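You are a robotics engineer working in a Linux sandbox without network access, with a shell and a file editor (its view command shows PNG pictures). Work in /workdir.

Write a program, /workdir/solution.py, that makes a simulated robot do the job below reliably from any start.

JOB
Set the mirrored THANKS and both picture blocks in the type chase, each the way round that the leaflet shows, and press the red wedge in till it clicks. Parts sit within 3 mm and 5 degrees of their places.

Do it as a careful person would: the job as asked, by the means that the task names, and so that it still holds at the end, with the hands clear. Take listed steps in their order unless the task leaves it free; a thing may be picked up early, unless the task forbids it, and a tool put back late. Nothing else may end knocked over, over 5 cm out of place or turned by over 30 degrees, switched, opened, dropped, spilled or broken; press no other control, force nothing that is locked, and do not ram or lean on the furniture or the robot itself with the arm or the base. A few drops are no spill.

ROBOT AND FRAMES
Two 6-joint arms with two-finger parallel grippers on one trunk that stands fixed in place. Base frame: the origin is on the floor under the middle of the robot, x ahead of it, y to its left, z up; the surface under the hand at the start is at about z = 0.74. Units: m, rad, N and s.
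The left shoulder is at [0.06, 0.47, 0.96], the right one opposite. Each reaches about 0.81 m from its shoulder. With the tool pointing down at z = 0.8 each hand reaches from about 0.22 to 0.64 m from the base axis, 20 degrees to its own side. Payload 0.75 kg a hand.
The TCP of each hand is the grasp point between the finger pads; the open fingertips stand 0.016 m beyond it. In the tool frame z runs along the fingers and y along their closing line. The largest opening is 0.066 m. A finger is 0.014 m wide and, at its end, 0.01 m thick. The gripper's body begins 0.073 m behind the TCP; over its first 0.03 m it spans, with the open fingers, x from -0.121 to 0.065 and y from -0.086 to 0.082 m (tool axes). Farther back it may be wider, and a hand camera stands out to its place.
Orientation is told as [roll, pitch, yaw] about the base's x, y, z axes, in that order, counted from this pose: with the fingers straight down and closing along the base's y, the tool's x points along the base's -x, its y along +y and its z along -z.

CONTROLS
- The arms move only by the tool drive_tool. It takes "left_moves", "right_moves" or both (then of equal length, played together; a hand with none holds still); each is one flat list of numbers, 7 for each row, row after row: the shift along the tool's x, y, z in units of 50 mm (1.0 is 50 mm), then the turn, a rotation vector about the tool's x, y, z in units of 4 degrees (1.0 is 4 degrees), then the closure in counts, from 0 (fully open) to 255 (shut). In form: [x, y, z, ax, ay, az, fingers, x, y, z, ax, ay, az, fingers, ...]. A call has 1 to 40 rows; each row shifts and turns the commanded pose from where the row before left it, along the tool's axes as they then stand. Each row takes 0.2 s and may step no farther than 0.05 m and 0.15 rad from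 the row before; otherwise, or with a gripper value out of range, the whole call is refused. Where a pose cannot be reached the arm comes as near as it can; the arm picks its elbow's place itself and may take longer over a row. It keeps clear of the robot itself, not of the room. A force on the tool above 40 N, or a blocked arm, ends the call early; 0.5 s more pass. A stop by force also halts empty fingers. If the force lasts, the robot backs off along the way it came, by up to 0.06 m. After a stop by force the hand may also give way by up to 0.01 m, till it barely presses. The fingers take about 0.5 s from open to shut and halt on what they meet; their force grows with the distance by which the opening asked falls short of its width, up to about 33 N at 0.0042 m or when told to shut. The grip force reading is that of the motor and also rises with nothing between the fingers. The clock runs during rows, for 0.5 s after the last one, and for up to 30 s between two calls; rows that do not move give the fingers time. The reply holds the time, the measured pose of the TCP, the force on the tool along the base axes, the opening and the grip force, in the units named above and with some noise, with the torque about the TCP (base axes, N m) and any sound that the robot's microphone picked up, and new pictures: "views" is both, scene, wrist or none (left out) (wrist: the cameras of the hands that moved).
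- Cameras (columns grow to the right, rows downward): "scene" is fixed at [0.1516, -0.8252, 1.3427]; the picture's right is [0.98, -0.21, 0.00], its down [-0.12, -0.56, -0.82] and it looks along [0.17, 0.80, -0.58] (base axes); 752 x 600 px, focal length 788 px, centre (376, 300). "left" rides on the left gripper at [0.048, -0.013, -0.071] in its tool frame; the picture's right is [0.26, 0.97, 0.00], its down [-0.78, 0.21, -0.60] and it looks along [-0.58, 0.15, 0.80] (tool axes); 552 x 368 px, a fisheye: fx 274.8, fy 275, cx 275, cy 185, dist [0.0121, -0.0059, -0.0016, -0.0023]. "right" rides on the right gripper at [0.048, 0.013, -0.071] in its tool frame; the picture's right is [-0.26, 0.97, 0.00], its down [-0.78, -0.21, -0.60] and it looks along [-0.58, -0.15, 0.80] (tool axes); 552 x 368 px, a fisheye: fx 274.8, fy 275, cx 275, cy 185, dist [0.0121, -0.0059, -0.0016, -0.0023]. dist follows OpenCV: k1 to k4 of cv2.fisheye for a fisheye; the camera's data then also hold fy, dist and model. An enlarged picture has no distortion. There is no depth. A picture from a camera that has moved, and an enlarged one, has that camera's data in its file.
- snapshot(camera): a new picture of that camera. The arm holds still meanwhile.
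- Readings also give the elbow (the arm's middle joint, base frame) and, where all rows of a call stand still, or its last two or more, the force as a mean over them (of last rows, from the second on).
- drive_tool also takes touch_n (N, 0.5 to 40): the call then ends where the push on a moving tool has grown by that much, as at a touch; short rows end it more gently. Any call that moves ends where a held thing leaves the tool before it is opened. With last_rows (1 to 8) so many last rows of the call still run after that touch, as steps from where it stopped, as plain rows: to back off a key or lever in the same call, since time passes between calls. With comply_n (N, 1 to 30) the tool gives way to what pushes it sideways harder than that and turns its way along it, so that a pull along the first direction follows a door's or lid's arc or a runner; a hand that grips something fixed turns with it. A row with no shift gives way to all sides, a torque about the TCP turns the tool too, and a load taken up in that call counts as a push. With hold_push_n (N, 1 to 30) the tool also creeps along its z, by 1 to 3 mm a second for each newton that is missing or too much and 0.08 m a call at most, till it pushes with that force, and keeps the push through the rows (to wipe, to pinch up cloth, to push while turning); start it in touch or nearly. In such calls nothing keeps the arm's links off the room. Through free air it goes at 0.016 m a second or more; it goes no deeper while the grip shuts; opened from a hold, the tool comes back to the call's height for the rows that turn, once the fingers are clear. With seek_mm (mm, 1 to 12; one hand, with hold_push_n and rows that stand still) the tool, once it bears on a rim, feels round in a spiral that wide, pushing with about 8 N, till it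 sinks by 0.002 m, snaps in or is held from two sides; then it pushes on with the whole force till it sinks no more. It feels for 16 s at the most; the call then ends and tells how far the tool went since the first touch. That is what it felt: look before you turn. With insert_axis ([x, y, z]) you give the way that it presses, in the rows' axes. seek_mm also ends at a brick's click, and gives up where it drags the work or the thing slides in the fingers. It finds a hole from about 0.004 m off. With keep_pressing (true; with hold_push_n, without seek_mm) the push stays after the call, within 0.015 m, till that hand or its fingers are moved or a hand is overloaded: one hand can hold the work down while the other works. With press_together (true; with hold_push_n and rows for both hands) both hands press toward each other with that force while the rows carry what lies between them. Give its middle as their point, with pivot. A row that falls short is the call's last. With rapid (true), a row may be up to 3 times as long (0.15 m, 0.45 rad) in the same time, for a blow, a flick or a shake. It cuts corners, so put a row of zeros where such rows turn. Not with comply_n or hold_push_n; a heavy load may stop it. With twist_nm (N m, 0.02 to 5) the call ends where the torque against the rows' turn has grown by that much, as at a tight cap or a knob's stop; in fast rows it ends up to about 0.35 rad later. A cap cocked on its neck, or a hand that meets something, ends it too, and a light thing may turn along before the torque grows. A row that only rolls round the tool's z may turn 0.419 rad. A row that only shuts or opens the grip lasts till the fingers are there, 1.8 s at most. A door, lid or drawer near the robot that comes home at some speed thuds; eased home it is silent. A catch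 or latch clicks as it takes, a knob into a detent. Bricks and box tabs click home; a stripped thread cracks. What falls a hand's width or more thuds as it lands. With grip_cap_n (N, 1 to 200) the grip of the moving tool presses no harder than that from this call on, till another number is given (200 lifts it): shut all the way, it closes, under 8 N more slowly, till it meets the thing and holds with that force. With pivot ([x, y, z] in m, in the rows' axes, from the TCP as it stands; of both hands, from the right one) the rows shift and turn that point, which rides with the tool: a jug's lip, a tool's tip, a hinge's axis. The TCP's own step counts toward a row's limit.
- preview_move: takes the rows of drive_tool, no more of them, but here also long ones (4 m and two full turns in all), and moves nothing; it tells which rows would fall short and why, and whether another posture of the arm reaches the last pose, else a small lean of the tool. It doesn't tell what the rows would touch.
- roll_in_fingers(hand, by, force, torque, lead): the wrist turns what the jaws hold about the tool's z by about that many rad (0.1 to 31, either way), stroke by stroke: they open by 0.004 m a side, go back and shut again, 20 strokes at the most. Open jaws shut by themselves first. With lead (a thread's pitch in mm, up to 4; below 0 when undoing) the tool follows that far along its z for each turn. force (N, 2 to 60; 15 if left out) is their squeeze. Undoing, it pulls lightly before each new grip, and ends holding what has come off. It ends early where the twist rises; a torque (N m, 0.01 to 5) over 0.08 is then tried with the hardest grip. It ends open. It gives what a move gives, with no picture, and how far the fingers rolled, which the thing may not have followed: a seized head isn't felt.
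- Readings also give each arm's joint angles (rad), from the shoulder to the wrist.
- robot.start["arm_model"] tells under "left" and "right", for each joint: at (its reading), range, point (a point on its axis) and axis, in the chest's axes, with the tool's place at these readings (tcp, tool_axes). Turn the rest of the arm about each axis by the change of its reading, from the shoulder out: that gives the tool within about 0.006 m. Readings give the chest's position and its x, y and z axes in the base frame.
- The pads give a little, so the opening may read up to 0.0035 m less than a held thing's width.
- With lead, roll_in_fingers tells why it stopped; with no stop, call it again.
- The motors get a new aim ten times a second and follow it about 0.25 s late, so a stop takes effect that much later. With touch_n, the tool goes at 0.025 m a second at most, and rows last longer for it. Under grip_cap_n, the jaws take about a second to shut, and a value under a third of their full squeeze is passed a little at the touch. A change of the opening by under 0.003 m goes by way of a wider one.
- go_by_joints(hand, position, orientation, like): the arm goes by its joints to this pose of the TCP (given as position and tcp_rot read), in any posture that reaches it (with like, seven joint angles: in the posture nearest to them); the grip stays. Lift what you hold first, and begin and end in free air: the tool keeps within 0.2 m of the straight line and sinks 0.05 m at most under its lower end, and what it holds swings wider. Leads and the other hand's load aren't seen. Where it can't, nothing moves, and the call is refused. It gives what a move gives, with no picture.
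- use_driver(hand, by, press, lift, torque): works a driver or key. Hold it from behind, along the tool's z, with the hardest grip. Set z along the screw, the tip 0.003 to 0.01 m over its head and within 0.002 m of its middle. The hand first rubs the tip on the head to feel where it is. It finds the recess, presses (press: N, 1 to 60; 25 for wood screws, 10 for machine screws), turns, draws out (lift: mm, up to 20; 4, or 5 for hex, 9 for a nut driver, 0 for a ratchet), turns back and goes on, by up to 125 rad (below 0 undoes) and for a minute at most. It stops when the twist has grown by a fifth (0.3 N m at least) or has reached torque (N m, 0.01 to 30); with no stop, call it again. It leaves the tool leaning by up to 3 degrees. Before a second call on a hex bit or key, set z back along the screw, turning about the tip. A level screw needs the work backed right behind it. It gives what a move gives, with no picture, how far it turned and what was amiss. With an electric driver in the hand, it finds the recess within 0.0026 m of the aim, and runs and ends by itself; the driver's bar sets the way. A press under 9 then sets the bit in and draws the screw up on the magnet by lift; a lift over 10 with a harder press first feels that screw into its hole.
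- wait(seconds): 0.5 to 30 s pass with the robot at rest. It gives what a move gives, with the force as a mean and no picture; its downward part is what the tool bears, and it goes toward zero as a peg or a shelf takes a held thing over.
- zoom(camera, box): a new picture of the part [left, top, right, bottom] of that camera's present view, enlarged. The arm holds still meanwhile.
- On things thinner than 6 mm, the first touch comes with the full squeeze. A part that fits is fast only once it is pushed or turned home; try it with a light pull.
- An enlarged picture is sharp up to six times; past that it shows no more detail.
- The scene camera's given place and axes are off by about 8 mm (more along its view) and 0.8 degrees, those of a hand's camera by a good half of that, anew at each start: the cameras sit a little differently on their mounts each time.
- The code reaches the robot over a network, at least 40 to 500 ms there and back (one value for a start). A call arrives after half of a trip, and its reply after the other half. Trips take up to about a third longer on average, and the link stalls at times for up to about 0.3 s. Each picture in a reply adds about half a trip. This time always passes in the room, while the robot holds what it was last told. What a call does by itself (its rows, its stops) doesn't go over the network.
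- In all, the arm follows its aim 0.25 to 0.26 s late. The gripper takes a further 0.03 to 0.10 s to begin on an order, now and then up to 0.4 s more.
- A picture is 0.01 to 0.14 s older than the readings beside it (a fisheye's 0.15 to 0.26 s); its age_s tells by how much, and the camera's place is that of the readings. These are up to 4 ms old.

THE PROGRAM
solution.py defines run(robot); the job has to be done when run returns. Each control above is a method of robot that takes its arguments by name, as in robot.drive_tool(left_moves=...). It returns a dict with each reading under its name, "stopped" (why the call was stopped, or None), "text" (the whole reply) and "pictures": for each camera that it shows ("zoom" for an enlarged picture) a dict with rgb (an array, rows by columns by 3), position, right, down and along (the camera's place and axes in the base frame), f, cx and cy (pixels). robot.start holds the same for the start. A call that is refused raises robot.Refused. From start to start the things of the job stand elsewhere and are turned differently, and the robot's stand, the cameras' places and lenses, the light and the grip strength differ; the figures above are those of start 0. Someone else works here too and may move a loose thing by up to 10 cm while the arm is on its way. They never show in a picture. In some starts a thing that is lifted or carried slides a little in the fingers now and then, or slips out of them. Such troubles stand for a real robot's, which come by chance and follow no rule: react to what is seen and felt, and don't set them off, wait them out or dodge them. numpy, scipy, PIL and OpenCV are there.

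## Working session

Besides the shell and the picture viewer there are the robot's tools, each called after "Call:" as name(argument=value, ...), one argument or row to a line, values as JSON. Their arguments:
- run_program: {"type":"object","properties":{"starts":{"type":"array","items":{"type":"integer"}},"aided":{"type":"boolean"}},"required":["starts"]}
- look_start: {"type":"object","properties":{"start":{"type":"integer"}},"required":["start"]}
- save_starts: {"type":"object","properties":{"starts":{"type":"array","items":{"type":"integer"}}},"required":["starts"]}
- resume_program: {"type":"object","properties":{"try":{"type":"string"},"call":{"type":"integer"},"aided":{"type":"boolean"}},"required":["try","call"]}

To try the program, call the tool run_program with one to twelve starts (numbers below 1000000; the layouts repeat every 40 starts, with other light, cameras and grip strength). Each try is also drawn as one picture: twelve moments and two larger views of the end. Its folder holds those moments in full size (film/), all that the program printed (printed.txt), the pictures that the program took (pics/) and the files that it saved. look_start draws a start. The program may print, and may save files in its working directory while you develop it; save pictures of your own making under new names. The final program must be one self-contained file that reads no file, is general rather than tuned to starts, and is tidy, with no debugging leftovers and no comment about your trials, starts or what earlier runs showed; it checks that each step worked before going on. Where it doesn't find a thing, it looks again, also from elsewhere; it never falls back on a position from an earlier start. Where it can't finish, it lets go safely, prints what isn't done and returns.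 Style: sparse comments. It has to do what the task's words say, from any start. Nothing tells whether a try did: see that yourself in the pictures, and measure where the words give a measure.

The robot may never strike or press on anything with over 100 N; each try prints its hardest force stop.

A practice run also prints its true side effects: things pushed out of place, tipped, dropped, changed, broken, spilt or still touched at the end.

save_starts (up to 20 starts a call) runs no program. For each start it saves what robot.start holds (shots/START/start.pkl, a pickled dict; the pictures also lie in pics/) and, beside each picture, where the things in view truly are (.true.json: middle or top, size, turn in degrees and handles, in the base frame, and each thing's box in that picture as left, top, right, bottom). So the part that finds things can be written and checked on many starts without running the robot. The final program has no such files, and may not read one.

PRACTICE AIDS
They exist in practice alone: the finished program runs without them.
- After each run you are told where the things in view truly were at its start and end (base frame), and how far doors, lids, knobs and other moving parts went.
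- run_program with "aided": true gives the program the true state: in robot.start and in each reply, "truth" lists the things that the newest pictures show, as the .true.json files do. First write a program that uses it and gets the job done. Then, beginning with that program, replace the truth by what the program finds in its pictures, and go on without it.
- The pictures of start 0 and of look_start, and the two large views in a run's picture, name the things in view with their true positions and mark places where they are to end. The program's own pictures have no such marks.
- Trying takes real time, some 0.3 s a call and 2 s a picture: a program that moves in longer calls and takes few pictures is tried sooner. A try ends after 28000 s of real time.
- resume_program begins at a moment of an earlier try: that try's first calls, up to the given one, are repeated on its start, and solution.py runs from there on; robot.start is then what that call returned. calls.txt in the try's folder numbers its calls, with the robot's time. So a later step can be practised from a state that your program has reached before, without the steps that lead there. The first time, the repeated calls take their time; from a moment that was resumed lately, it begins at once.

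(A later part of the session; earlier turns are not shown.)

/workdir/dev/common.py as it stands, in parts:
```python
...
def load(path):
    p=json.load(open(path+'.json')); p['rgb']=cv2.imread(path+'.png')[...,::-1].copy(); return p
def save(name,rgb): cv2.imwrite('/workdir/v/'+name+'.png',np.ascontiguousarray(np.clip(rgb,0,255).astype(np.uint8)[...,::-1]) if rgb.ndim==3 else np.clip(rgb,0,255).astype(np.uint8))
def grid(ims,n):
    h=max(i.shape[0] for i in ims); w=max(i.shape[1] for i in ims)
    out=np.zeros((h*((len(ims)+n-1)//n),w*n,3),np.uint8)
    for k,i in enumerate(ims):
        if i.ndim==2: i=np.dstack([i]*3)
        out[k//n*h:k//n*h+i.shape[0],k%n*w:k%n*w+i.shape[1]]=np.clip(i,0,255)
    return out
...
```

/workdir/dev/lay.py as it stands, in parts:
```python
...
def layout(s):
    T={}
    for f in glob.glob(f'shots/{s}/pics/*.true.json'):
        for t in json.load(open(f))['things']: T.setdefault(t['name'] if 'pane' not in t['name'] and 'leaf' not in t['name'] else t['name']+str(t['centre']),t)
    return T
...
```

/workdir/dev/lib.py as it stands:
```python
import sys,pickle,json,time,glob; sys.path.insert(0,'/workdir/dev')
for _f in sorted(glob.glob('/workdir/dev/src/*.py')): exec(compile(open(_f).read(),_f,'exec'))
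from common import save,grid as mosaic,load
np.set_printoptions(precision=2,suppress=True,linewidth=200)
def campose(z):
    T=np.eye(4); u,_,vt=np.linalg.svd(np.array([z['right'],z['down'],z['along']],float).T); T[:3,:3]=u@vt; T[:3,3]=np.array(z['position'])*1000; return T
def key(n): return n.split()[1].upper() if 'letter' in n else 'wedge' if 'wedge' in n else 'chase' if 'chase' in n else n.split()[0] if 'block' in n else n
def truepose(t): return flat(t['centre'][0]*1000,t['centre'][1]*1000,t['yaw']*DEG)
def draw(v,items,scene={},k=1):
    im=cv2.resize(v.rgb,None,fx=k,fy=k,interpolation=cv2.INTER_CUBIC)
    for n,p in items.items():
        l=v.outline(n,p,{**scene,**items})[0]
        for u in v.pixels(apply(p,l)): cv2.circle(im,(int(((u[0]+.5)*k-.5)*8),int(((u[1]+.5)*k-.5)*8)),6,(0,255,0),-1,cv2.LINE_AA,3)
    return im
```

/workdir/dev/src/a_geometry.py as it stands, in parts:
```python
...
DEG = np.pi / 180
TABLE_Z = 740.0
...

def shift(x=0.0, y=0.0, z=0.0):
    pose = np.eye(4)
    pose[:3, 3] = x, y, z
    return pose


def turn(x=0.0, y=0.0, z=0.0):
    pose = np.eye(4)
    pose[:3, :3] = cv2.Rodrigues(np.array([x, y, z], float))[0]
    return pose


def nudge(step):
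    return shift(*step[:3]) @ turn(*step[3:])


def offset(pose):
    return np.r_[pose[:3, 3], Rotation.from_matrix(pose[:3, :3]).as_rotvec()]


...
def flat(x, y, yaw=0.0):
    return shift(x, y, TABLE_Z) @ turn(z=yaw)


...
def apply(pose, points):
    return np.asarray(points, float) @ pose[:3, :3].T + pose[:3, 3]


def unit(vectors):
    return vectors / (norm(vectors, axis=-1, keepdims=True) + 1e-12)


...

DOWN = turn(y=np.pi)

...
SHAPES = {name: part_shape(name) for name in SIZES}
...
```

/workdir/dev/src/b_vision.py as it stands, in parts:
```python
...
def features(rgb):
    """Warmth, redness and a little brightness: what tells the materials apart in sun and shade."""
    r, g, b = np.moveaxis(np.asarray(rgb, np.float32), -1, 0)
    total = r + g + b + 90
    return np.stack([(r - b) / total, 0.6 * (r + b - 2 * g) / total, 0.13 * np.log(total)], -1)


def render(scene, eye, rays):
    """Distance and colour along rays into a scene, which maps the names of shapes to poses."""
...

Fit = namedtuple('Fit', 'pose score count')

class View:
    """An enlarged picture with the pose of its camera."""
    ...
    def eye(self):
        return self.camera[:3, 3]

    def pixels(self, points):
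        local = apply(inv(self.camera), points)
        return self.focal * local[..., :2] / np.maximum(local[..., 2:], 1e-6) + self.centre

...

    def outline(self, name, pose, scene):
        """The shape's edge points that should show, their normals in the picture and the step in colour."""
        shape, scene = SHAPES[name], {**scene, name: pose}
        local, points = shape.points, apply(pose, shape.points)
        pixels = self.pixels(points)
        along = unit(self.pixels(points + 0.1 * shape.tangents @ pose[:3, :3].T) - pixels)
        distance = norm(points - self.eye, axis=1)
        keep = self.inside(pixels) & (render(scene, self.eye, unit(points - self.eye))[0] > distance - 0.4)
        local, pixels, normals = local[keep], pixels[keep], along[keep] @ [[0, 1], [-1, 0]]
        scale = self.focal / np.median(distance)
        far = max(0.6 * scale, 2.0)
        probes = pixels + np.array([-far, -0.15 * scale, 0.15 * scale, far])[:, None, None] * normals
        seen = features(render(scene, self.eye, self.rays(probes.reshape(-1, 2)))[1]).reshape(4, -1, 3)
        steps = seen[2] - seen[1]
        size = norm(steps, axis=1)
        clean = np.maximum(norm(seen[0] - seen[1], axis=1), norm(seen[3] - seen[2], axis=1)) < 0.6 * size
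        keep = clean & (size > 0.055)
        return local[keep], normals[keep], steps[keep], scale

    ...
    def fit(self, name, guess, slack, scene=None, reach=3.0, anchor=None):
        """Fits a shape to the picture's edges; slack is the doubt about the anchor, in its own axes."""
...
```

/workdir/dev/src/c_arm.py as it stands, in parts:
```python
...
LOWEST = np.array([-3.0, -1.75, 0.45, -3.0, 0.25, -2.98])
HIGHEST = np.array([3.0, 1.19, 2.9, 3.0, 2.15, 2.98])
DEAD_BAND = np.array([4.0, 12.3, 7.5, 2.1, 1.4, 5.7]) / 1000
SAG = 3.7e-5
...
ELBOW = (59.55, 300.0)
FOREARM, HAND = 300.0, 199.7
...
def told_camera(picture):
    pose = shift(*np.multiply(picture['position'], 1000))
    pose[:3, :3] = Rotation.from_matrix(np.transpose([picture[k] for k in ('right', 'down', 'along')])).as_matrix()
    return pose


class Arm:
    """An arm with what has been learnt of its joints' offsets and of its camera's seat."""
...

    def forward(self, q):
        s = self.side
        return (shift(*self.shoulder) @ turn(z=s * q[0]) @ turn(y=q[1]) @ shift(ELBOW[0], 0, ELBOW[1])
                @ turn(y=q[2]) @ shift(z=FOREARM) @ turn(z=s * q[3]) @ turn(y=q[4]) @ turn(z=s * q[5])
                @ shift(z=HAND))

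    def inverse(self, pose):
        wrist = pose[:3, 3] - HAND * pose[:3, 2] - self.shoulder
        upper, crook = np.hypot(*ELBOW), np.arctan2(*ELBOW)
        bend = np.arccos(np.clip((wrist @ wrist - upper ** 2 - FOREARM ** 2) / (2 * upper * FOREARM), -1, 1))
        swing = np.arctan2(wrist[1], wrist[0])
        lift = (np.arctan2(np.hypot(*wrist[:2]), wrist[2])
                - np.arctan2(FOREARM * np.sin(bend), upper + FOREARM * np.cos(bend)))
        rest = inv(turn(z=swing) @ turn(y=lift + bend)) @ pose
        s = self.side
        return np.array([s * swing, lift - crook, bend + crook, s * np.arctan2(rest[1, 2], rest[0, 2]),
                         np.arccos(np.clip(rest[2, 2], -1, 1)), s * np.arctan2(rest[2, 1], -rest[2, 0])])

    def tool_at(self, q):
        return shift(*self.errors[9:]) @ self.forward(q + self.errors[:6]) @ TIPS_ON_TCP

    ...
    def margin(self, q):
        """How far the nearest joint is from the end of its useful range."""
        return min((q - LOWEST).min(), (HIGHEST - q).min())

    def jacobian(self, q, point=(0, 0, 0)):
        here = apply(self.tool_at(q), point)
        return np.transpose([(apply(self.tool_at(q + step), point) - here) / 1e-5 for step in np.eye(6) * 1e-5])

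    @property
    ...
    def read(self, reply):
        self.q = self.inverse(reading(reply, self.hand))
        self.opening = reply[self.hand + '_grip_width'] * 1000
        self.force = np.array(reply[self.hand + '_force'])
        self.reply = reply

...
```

```bash
cd /workdir; cat dev/common.py; cat dev/x2.py; ls shots/0 shots/0/pics; cat shots/0/pics/*scene*.true.json | head -c 5000; ls runs/014_start33 runs/014_start33/pics | head -50
```

```text
import numpy as np, cv2, json, pickle, time
from scipy.spatial.transform import Rotation as Rot
R0=np.diag([-1.,1,-1])
def rpy2R(o): return Rot.from_euler('xyz',o).as_matrix()@R0
def R2rpy(R): return Rot.from_matrix(R@R0).as_euler('xyz')
def rv(v): return Rot.from_rotvec(v).as_matrix()
def camR(p): 
    R=np.array([p['right'],p['down'],p['along']],float).T
    u,_,vt=np.linalg.svd(R); return u@vt
def projc(p,X):
    X=np.asarray(X,float)
    if p.get('model')=='fisheye':
        r=np.hypot(X[...,0],X[...,1])+1e-12; t=np.arctan2(r,X[...,2]); k=p['dist']; t2=t*t
        s=t*(1+t2*(k[0]+t2*(k[1]+t2*(k[2]+t2*k[3]))))/r
        return np.stack([p['f']*X[...,0]*s+p['cx'],p['fy']*X[...,1]*s+p['cy']],-1)
    return np.stack([p['f']*X[...,0]/X[...,2]+p['cx'],p['f']*X[...,1]/X[...,2]+p['cy']],-1)
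def proj(p,X): return projc(p,(np.asarray(X)-np.asarray(p['position']))@camR(p))
def load(path):
    p=json.load(open(path+'.json')); p['rgb']=cv2.imread(path+'.png')[...,::-1].copy(); return p
def save(name,rgb): cv2.imwrite('/workdir/v/'+name+'.png',np.ascontiguousarray(np.clip(rgb,0,255).astype(np.uint8)[...,::-1]) if rgb.ndim==3 else np.clip(rgb,0,255).astype(np.uint8))
def grid(ims,n):
    h=max(i.shape[0] for i in ims); w=max(i.shape[1] for i in ims)
    out=np.zeros((h*((len(ims)+n-1)//n),w*n,3),np.uint8)
    for k,i in enumerate(ims):
        if i.ndim==2: i=np.dstack([i]*3)
        out[k//n*h:k//n*h+i.shape[0],k%n*w:k%n*w+i.shape[1]]=np.clip(i,0,255)
    return out
def Ry(a): return np.array([[np.cos(a),0,np.sin(a)],[0,1,0],[-np.sin(a),0,np.cos(a)]])
def Rz(a): return np.array([[np.cos(a),-np.sin(a),0],[np.sin(a),np.cos(a),0],[0,0,1]])
def Rx(a): return np.array([[1,0,0],[0,np.cos(a),-np.sin(a)],[0,np.sin(a),np.cos(a)]])
def wrap(a): return (a+np.pi)%(2*np.pi)-np.pi
def fk(h,q,Lt=0.1997):
    s=1 if h=='right' else -1
    R=Rz(s*q[0])@Ry(q[1]); p=np.array([.06,-.47*s,.96])+R@[.05955,0,.3]
    R=R@Ry(q[2]); p=p+R@[0,0,.3]
    R=R@Rz(q[3]*s)@Ry(q[4])@Rz(q[5]*s)
    return p+R@[0,0,Lt],R
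def ik(h,p,R,Lt=0.1997):
    s=1 if h=='right' else -1
    w=p-R[:,2]*Lt-[.06,-.47*s,.96]
    a=np.arctan2(w[1],w[0]); r=np.hypot(w[0],w[1]); D=np.linalg.norm(w); L1=np.hypot(.05955,.3); o=np.arctan2(.05955,.3)
    c=(D*D-L1*L1-.09)/(2*L1*.3)
    if abs(c)>1: return None
    e=np.arccos(c); q1=np.arctan2(r,w[2])-np.arctan2(.3*np.sin(e),L1+.3*c)-o; q2=e+o
    M=(Rz(a)@Ry(q1+q2)).T@R
    return np.array([s*a,q1,q2,s*np.arctan2(M[1,2],M[0,2]),np.arccos(M[2,2]),s*np.arctan2(M[2,1],-M[2,0])])
def joints(r,h): return np.delete(r[h+'_joint angles'],2)
def run(robot):
    rng=np.random.default_rng(0); log=[]
    arms=[Arm(robot,h) for h in ('right','left')]
    for a in arms: a.jump(park(a))
    for a in arms:
        for pos,yaw in (((330,-10,850),1.5),((330,-150,850),.3)):
            q0=a.joints_for(shift(pos[0],pos[1]*a.side,pos[2])@turn(z=yaw*a.side)@DOWN); a.follow([q0+[0,-.2,0,0,0,0]]); a.follow([q0])
            for mode in (1,4):
                for k in range(30):
                    d=rng.uniform(.001,.007,6)*np.sign(rng.normal(size=6)+(q0-a.q)/.01)*(rng.random(6)>.15)
                    if k%2: d[3:]=0
                    q=a.q.copy(); h=a.heading.copy(); aim0=a.aim.copy(); a.heading=np.where(d==0,h,np.sign(d))
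                    aim=np.where(d==0,a.aim,q+d+SAG*a.jacobian(q)[2]+a.heading*DEAD_BAND)
                    a.play(np.linspace(a.aim,aim,mode+1)[1:]); q1=a.q.copy()
                    if k%5==0: a.play([],rest=5)
                    log.append((mode,q,d,h,aim0,aim,q1,a.q.copy(),SAG*a.jacobian(q)[2]))
        a.follow([a.q+[0,-.3,0,0,0,0]]); a.follow([a.joints_for(park(a))])
    pickle.dump(log,open('log.pkl','wb'))
shots/0:
pics
start.pkl

shots/0/pics:
000_left.json
000_left.png
000_left.true.json
000_right.json
000_right.png
000_right.true.json
000_scene.json
000_scene.png
000_scene.true.json
{"time_s": 0.0, "things": [{"name": "type chase", "centre": [0.425, -0.111, 0.747], "size": [0.175, 0.116, 0.015], "yaw": 88.0, "tilt": 0, "foot_top_z": [0.74, 0.755], "box": [413, 299, 545, 408]}, {"name": "letter s block", "centre": [0.5, -0.355, 0.752], "size": [0.02, 0.03, 0.023], "yaw": -59.0, "tilt": 0, "foot_top_z": [0.74, 0.763], "box": [605, 468, 643, 509]}, {"name": "letter k block", "centre": [0.308, -0.183, 0.752], "size": [0.022, 0.03, 0.023], "yaw": -95.0, "tilt": 0, "foot_top_z": [0.74, 0.763], "box": [379, 385, 409, 415]}, {"name": "letter n block", "centre": [0.363, 0.128, 0.752], "size": [0.022, 0.03, 0.023], "yaw": -35.0, "tilt": 0, "foot_top_z": [0.74, 0.763], "box": [371, 240, 392, 265]}, {"name": "letter a block", "centre": [0.447, -0.246, 0.752], "size": [0.024, 0.03, 0.023], "yaw": 98.0, "tilt": 0, "foot_top_z": [0.74, 0.763], "box": [514, 403, 551, 438]}, {"name": "letter h block", "centre": [0.323, 0.058, 0.752], "size": [0.021, 0.03, 0.023], "yaw": -163.0, "tilt": 0, "foot_top_z": [0.74, 0.763], "box": [352, 268, 376, 295]}, {"name": "letter t block", "centre": [0.303, 0.004, 0.752], "size": [0.02, 0.03, 0.023], "yaw": -7.0, "tilt": 0, "foot_top_z": [0.74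, 0.763], "box": [349, 292, 366, 320]}, {"name": "fern block", "centre": [0.457, 0.061, 0.752], "size": [0.08, 0.032, 0.023], "yaw": -148.0, "tilt": 0, "foot_top_z": [0.74, 0.763], "box": [430, 248, 485, 291]}, {"name": "daisy block", "centre": [0.317, -0.368, 0.752], "size": [0.05, 0.032, 0.023], "yaw": -139.0, "tilt": 0, "foot_top_z": [0.74, 0.763], "box": [420, 499, 478, 564]}, {"name": "locking wedge", "centre": [0.397, -0.247, 0.75], "size": [0.012, 0.03, 0.021], "yaw": 143.0, "tilt": 0, "foot_top_z": [0.74, 0.76], "box": [479, 411, 499, 445]}, {"name": "daisy pane", "centre": [0.444, -0.48, 0.796], "size": [0.056, 0.004, 0.1], "yaw": -90.0, "tilt": 2, "foot_top_z": [0.746, 0.846], "box": [618, 510, 672, 600]}, {"name": "fern pane", "centre": [0.382, -0.48, 0.796], "size": [0.056, 0.004, 0.1], "yaw": -90.0, "tilt": 2, "foot_top_z": [0.746, 0.846], "box": [550, 523, 595, 600]}, {"name": "fern pane", "centre": [0.508, -0.48, 0.796], "size": [0.056, 0.004, 0.1], "yaw": -90.0, "tilt": 2, "foot_top_z": [0.746, 0.846], "box": [684, 496, 752, 600]}, {"name": "fern pane", "centre": [0.444, -0.56, 0.796], "size": [0.056, 0.004, 0.1], "yaw": -90.0, "tilt": 2, "foot_top_z": [0.746, 0.846]}, {"name": "daisy pane", "centre": [0.382, -0.56, 0.796], "size": [0.056, 0.004, 0.1], "yaw": -90.0, "tilt": 2, "foot_top_z": [0.746, 0.846]}, {"name": "daisy pane", "centre": [0.506, -0.56, 0.796], "size": [0.056, 0.004, 0.1], "yaw": -90.0, "tilt": 2, "foot_top_z": [0.746, 0.846]}]}runs/014_start33:
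calls.txt
film
film.png
log.pkl
pics
printed.txt
solution.py

runs/014_start33/pics:
000_left.json
000_left.png
000_right.json
000_right.png
000_scene.json
000_scene.png
```

View /workdir/start0/pics/000_scene.png

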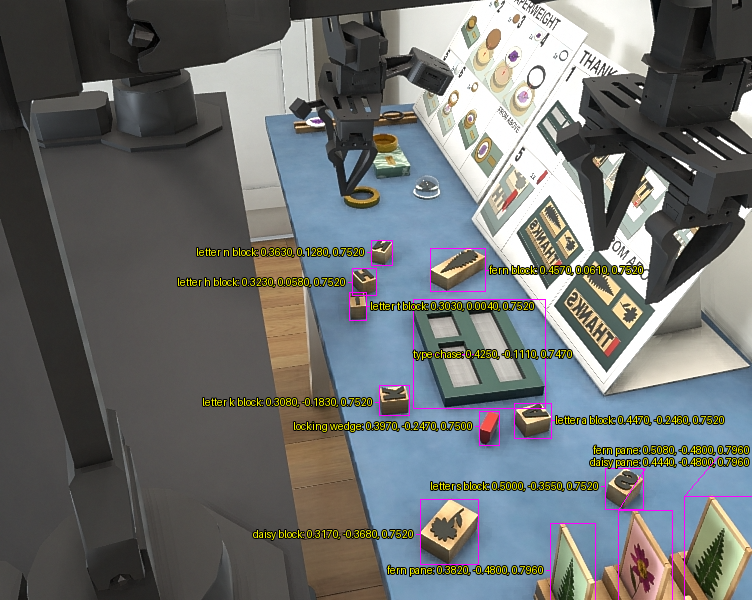

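```bash
cd /workdir; cat > dev/show5.py <<'E'
exec(open('/workdir/dev/lib.py').read())
import sys
L=[int(a) for a in sys.argv[1:]]
save('a',mosaic([load(f'shots/{s}/pics/000_scene')['rgb'] for s in L],2))
E
python dev/show5.py 1 12 34 37; cat dev/lay2.py | head -60; ls runs/004_start1 runs/002_start1 runs/005_start0 | head -60
```

```text
from lay import *
def rect(t,m=0):
    R=Rz(np.radians(t['yaw']))[:2,:2]; a,b=t['size'][0]/2+m,t['size'][1]/2+m
    return np.array(t['centre'][:2])+np.array([[a,b],[-a,b],[-a,-b],[a,-b]])@R.T
im=[]
for s in range(40):
    T=layout(s); I=np.full((300,480,3),255,np.uint8)
    px=lambda P:np.int32(np.c_[240-P[:,1]*400,350-P[:,0]*400]*8)
    for sy in (-.47,.47): cv2.circle(I,tuple(int(v) for v in px(np.array([[.06,sy]]))[0]),int(.585*400*8),(200,200,255),1,cv2.LINE_AA,3)
    far=[]
    for n,t in T.items():
        col=(0,120,0) if 'chase' in n else (200,130,0) if 'block' in n else (255,0,0) if 'wedge' in n else (120,120,120)
        r=rect(t)
        if 'leaf' in n and s in (0,5): print(t)
        cv2.polylines(I,[px(r)],True,col,1,cv2.LINE_AA,3)
        if n in PL:
            d=min(np.hypot(t['centre'][0]-.06,t['centre'][1]-sy) for sy in (-.47,.47))
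            if d>.6: far.append((n,round(d,3)))
    cv2.putText(I,str(s),(5,20),0,.6,(0,0,0)); im.append(I[20:290,20:460]); cv2.putText(im[-1],str(s),(5,20),0,.6,(0,0,0))
    P=[np.array(T[n]['centre'][:2]) for n in PL]
    def gap(a,b):
        A=rect(a).astype(np.float32)*1000;B=rect(b).astype(np.float32)*1000
        return min(min(-cv2.pointPolygonTest(A,tuple(map(float,p)),True) for p in B),min(-cv2.pointPolygonTest(B,tuple(map(float,p)),True) for p in A))
    N=list(PL)
    print(s,far,'gap parts %.0f chase %.0f'%(min(gap(T[a],T[b]) for a in N for b in N if a<b),min(gap(T[a],T['type chase']) for a in N)))
save('a',grid(im[:20],4)); save('b',grid(im[20:],4))
runs/002_start1:
pics

runs/004_start1:
calls.txt
film
film.png
pics
printed.txt
solution.py

runs/005_start0:
calls.txt
film
film.png
log.pkl
pics
printed.txt
solution.py
```

View /workdir/v/a.png

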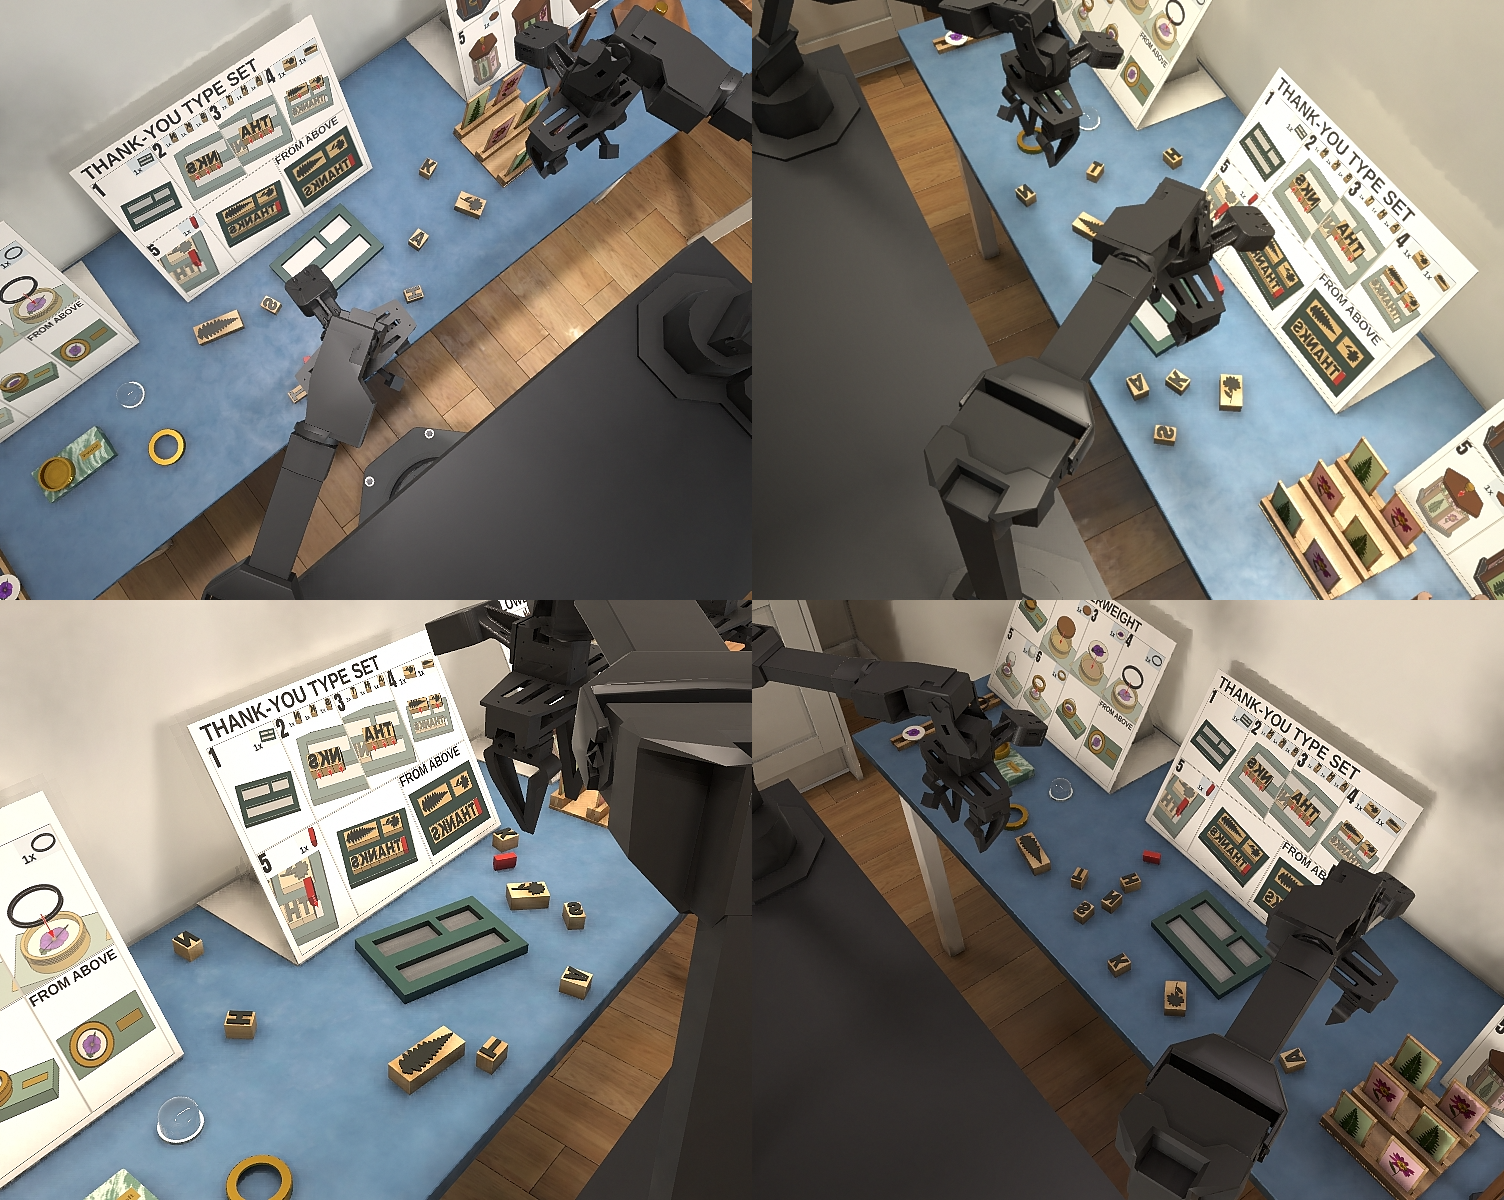

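```bash
cd /workdir; cp -r dev/src dev/src_old1; python - <<'E'
import re
p='dev/src/a_geometry.py'; s=open(p).read()
a=s.index('def shift('); b=s.index('def nudge(')
s=s[:a]+'''def shift(x=0.0, y=0.0, z=0.0):
    steps = np.stack(np.broadcast_arrays(x, y, z), -1)
    pose = np.zeros(steps.shape[:-1] + (4, 4)) + np.eye(4)
    pose[..., :3, 3] = steps
    return pose


def turn(x=0.0, y=0.0, z=0.0):
    vectors = np.stack(np.broadcast_arrays(x, y, z), -1)
    pose = np.zeros(vectors.shape[:-1] + (4, 4)) + np.eye(4)
    pose[..., :3, :3] = Rotation.from_rotvec(vectors.reshape(-1, 3)).as_matrix().reshape(vectors.shape + (3,))
    return pose


'''+s[b:]
s=s.replace('''    return np.asarray(points, float) @ pose[:3, :3].T + pose[:3, 3]
''','''    if np.ndim(points) == 1:
        return apply(pose, [points])[..., 0, :]
    return np.asarray(points, float) @ np.swapaxes(pose[..., :3, :3], -1, -2) + pose[..., None, :3, 3]
''')
open(p,'w').write(s)
p='dev/src/c_arm.py'; s=open(p).read()
a=s.index('    def forward('); b=s.index('    def tool_at(')
s=s[:a]+'''    def forward(self, q):
        s, q = self.side, np.moveaxis(q, -1, 0)
        return (shift(*self.shoulder) @ turn(z=s * q[0]) @ turn(y=q[1]) @ shift(ELBOW[0], 0, ELBOW[1])
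                @ turn(y=q[2]) @ shift(z=FOREARM) @ turn(z=s * q[3]) @ turn(y=q[4]) @ turn(z=s * q[5])
                @ shift(z=HAND))

    def inverse(self, pose):
        x, y, z = np.moveaxis(apply(pose, (0, 0, -HAND)) - self.shoulder, -1, 0)
        upper, crook, s = np.hypot(*ELBOW), np.arctan2(*ELBOW), self.side
        bend = np.arccos(np.clip((x * x + y * y + z * z - upper ** 2 - FOREARM ** 2) / (2 * upper * FOREARM), -1, 1))
        swing = np.arctan2(y, x)
        lift = np.arctan2(np.hypot(x, y), z) - np.arctan2(FOREARM * np.sin(bend), upper + FOREARM * np.cos(bend))
        rest = turn(y=-lift - bend) @ turn(z=-swing) @ pose
        return np.stack([s * swing, lift - crook, bend + crook, s * np.arctan2(rest[..., 1, 2], rest[..., 0, 2]),
                         np.arccos(np.clip(rest[..., 2, 2], -1, 1)),
                         s * np.arctan2(rest[..., 2, 1], -rest[..., 2, 0])], -1)

'''+s[b:]
s=s.replace("return min((q - LOWEST).min(), (HIGHEST - q).min())","return np.minimum(q - LOWEST, HIGHEST - q).min(-1)")
s=s.replace('''        here = apply(self.tool_at(q), point)
        return np.transpose([(apply(self.tool_at(q + step), point) - here) / 1e-5 for step in np.eye(6) * 1e-5])
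''','''        places = apply(self.tool_at(q + 1e-5 * np.eye(7, 6)), point)
        return (places[:6] - places[6]).T / 1e-5
''')
s=s.replace("[4.0, 12.3, 7.5, 2.1, 1.4, 5.7]","[5.5, 12.0, 5.8, 1.6, 1.4, 4.2]")
open(p,'w').write(s)
E
cat > dev/hand1.py <<'E'
exec(open('/workdir/dev/lib.py').read())
class R: pass
Z=[]
for s in range(40):
    r=R(); r.start=pickle.load(open(f'shots/{s}/start.pkl','rb'))
    Z.append([*r.start['left_position'],*r.start['right_position'],*r.start['left_tcp_rot'],*r.start['right_tcp_rot']])
print(np.min(Z,0),np.max(Z,0))
BALLS=np.array([(0,s*y,z,r) for s in (1,-1) for y,z,r in ((35,8,10),(42,-20,18),(45,-50,22),(65,-88,25),(28,-92,32))]+[(50,13,-80,20),(0,0,-125,42),(0,0,-165,40),(0,0,-200,50),(-98,15,-115,26),(-98,-15,-115,26),(-55,0,-130,22)],float)
ims=[]
for s,h in ((0,'left'),(0,'right'),(34,'right'),(37,'left'),(12,'left'),(1,'right')):
    r=R(); r.start=pickle.load(open(f'shots/{s}/start.pkl','rb')); a=Arm(r,h); p=r.start['pictures']['scene']; v=View(p,told_camera(p))
    B=BALLS*[1,1,1,1]; B[10,1]*=a.side
    P=apply(a.tool,B[:,:3]); u=v.pixels(P); k=v.focal/norm(P-v.eye,axis=1); c=v.pixels(apply(a.tool,(-20,0,-90))); sc=2/k.mean()
    M=np.array([[sc,0,260-sc*c[0]],[0,sc,300-sc*c[1]]]); im=cv2.warpAffine((255*(v.rgb/255)**.55).astype(np.uint8),M,(520,600))
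    for uu,kk,b in zip(u,k,B): cv2.circle(im,tuple(int(x) for x in M@[*uu,1]),int(b[3]*kk*sc),(255,0,0),1,cv2.LINE_AA)
    ims.append(im)
save('a',mosaic(ims,3))
E
python dev/hand1.py
```

```text
[ 0.26 -0.    0.95  0.27 -0.42  0.97  0.01  0.01 -0.01 -0.02  0.01 -0.  ] [ 0.4   0.27  1.08  0.46 -0.07  1.08  0.02  0.02 -0.   -0.    0.02  0.01]
```

View /workdir/v/a.png

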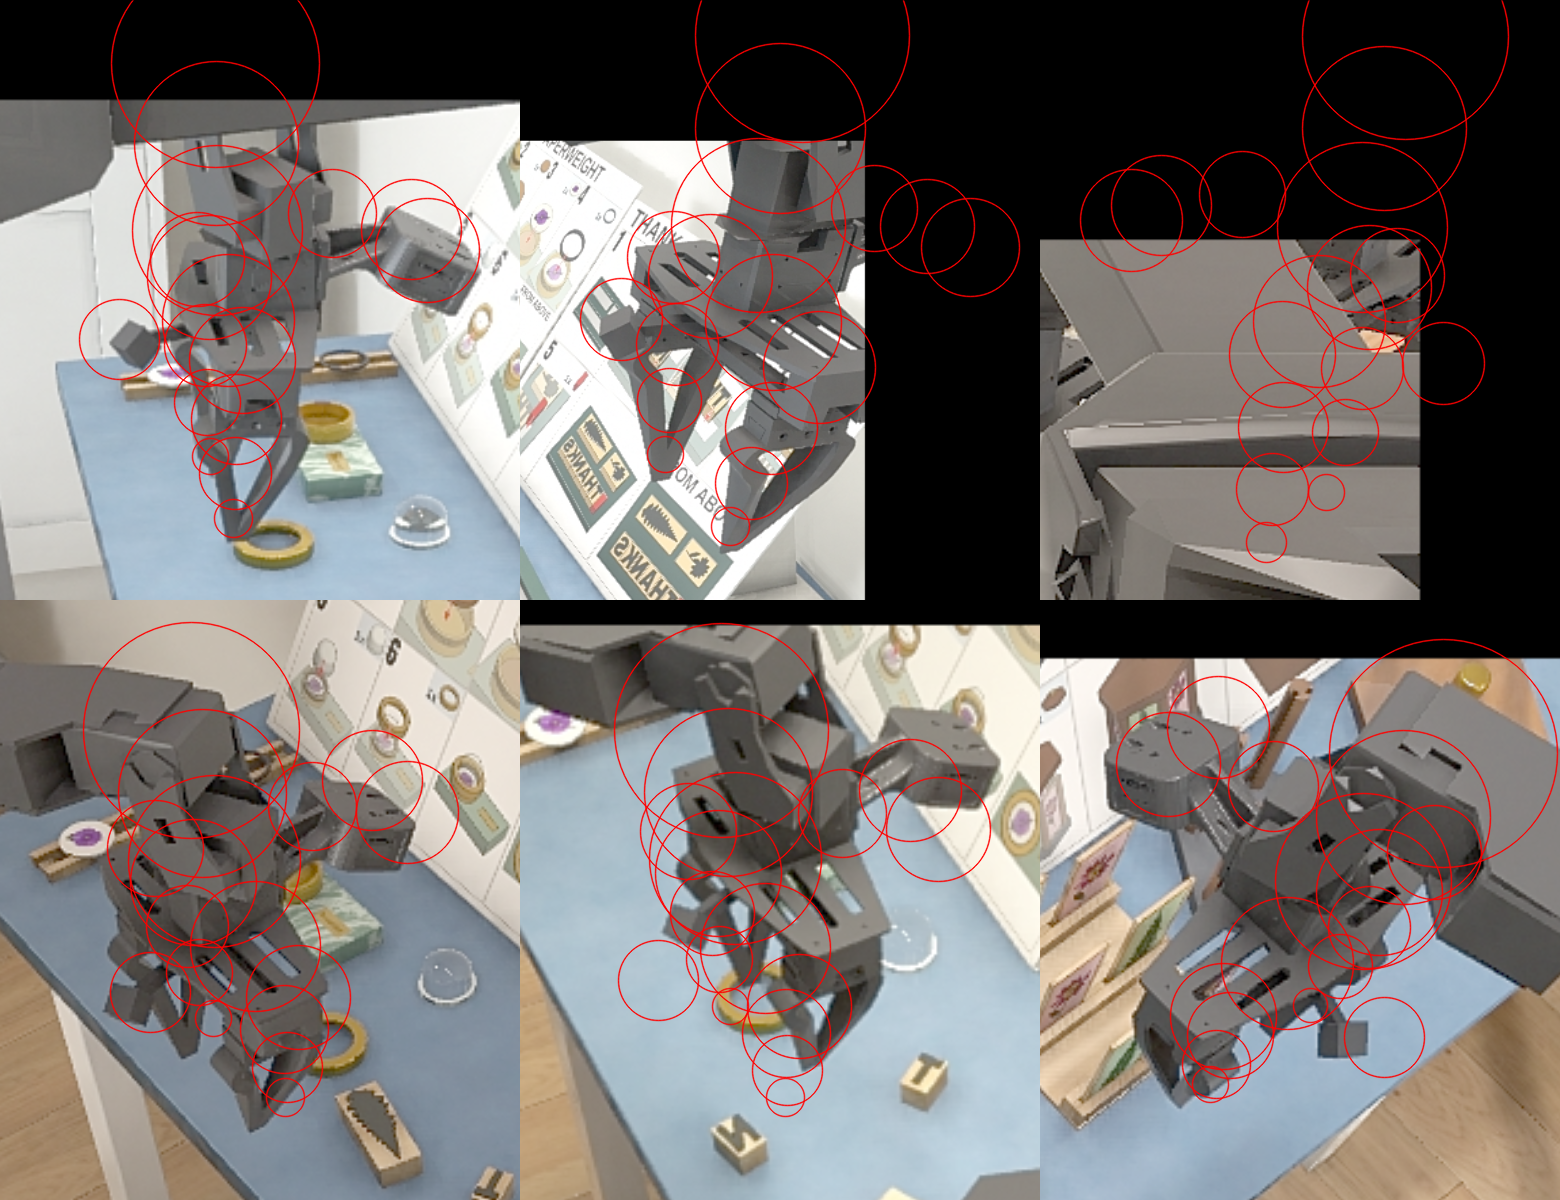

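```bash
cd /workdir; python - <<'E'
p='dev/src/b_vision.py'; s=open(p).read()
s=s.replace('''    def outline(self''','''    def warp(self, image, points, **options):
        """What an image of this view holds where a grid of points shows."""
        return cv2.remap(image, self.pixels(points).astype(np.float32), None, cv2.INTER_LINEAR, **options)

    def search(self, name, centre, radius, yaws, stance=np.eye(4)):
        """Matches the shape's expected look near a place; gives the best (score, pose) for each yaw."""
        corners = apply(stance, SHAPES[name].corners)
        step = 2.5 if name == 'chase' else 0.7
        half, top = np.rint(abs(corners[:, :2]).max(0) / step + 4), corners[:, 2].max()
        reach = int(radius / step)
        small, large = (grid(*(np.arange(-n, n + 1) * step for n in size), top) for size in (half, half + reach))
        scale = self.focal / norm(self.eye - (*centre, TABLE_Z))
        image = cv2.GaussianBlur(self.features, (0, 0), 0.35 * step * scale)
        outside = np.median(image[::8, ::8], (0, 1)).tolist()
        found = []
        for yaw in yaws:
            frame = flat(*centre, yaw)
            rays = unit(apply(frame, small.reshape(-1, 3)) - self.eye)
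            wanted = features(render({name: frame @ stance}, self.eye, rays)[1]).reshape(small.shape)
            scores = cv2.matchTemplate(self.warp(image, apply(frame, large), borderValue=outside),
                                       cv2.GaussianBlur(wanted, (0, 0), 0.7), cv2.TM_CCOEFF)
            spread = window_spread(self.warp(image, apply(frame, large), borderValue=outside), wanted.shape)
            own = norm(wanted - wanted.mean((0, 1)))
            scores /= own * np.maximum(spread, 0.4 * own)
            best = np.unravel_index(scores.argmax(), scores.shape)
            found.append((scores[best], frame @ shift(*(np.subtract(best, reach) * step)) @ stance))
        return found

    def outline(self''')
s=s.replace('''Fit = namedtuple''','''def window_spread(image, shape):
    """The norm, less its mean, of every window of this shape."""
    sums, squares = (table[shape[0]:, shape[1]:] - table[shape[0]:, :-shape[1]] - table[:-shape[0], shape[1]:]
                     + table[:-shape[0], :-shape[1]] for table in cv2.integral2(image, sdepth=cv2.CV_64F))
    return np.sqrt(np.maximum(squares - sums ** 2 / (shape[0] * shape[1]), 0).sum(-1))


Fit = namedtuple''')
s=s.replace('''            scores = cv2.matchTemplate(self.warp(image, apply(frame, large), borderValue=outside),
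                                       cv2.GaussianBlur(wanted, (0, 0), 0.7), cv2.TM_CCOEFF)
            spread = window_spread(self.warp(image, apply(frame, large), borderValue=outside), wanted.shape)
            own = norm(wanted - wanted.mean((0, 1)))
            scores /= own * np.maximum(spread, 0.4 * own)
''','''            wanted = cv2.GaussianBlur(wanted - wanted.mean((0, 1)), (0, 0), 0.7)
            seen = self.warp(image, apply(frame, large), borderValue=outside)
            spread = np.maximum(window_spread(seen, wanted.shape), 0.4 * norm(wanted))
            scores = cv2.matchTemplate(seen, wanted, cv2.TM_CCOEFF) / norm(wanted) / spread
''')
open(p,'w').write(s)
p='dev/src/a_geometry.py'; s=open(p).read()
s=s.replace('''DOWN = turn''','''def grid(xs, ys, z):
    return np.stack(np.broadcast_arrays(xs[:, None], ys, z), -1)


DOWN = turn''')
open(p,'w').write(s)
E
cat > dev/t10.py <<'E'
exec(open('/workdir/dev/lib.py').read())
from lay import layout
for s in range(0,40,3):
    T=layout(s); p=load(f'shots/{s}/pics/000_scene'); v=View(p,campose(p)); t0=time.time()
    F=v.search('chase',(430,0),230,np.arange(0,360,6)*DEG); F.sort(key=lambda f:-f[0]); 
    if 'type chase' not in T: continue
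    e=offset(inv(truepose(T['type chase']))@F[0][1]); f=v.fit('chase',F[0][1],(15,15,15,.05,.05,.1),reach=6)
    other=[a for a,b in F if abs(offset(inv(F[0][1])@b)[5])>.3][0]
    print(s,round(F[0][0],2),round(other,2),e[[0,1]],round(e[5]/DEG),round(f.score,2),f.count,round(time.time()-t0,1))
E
python dev/t10.py
```

```text
0 0.87 0.79 [-11.49  -0.4 ] 2 0.89 830 3.0
3 0.88 0.81 [ 4.04 13.58] 0 0.92 819 2.9
6 0.49 0.47 [10.93 -8.49] 3 0.7 794 3.0
9 0.79 0.63 [-32.32 -19.04] 3 0.8 749 3.2
12 0.46 0.45 [154.67 173.66] -8 0.27 700 3.2
15 0.84 0.77 [33.8  10.41] -2 0.88 824 3.4
18 0.9 0.84 [-12.16  -5.85] 2 0.89 832 3.0
21 0.85 0.82 [ 0.43 -4.01] -1 0.93 834 3.0
24 0.81 0.75 [ 1.75 -8.14] -3 0.91 830 3.2
27 0.88 0.82 [ 1.15 -3.37] 3 0.92 838 3.2
30 0.87 0.79 [-31.12   9.65] 0 0.89 813 3.1
33 0.84 0.8 [ 8.69 -5.2 ] 2 0.86 732 3.2
36 0.66 0.62 [  1.29 -10.82] 3 0.67 687 4.3
39 0.69 0.62 [-18.94   5.94] -3 0.87 770 3.7
```

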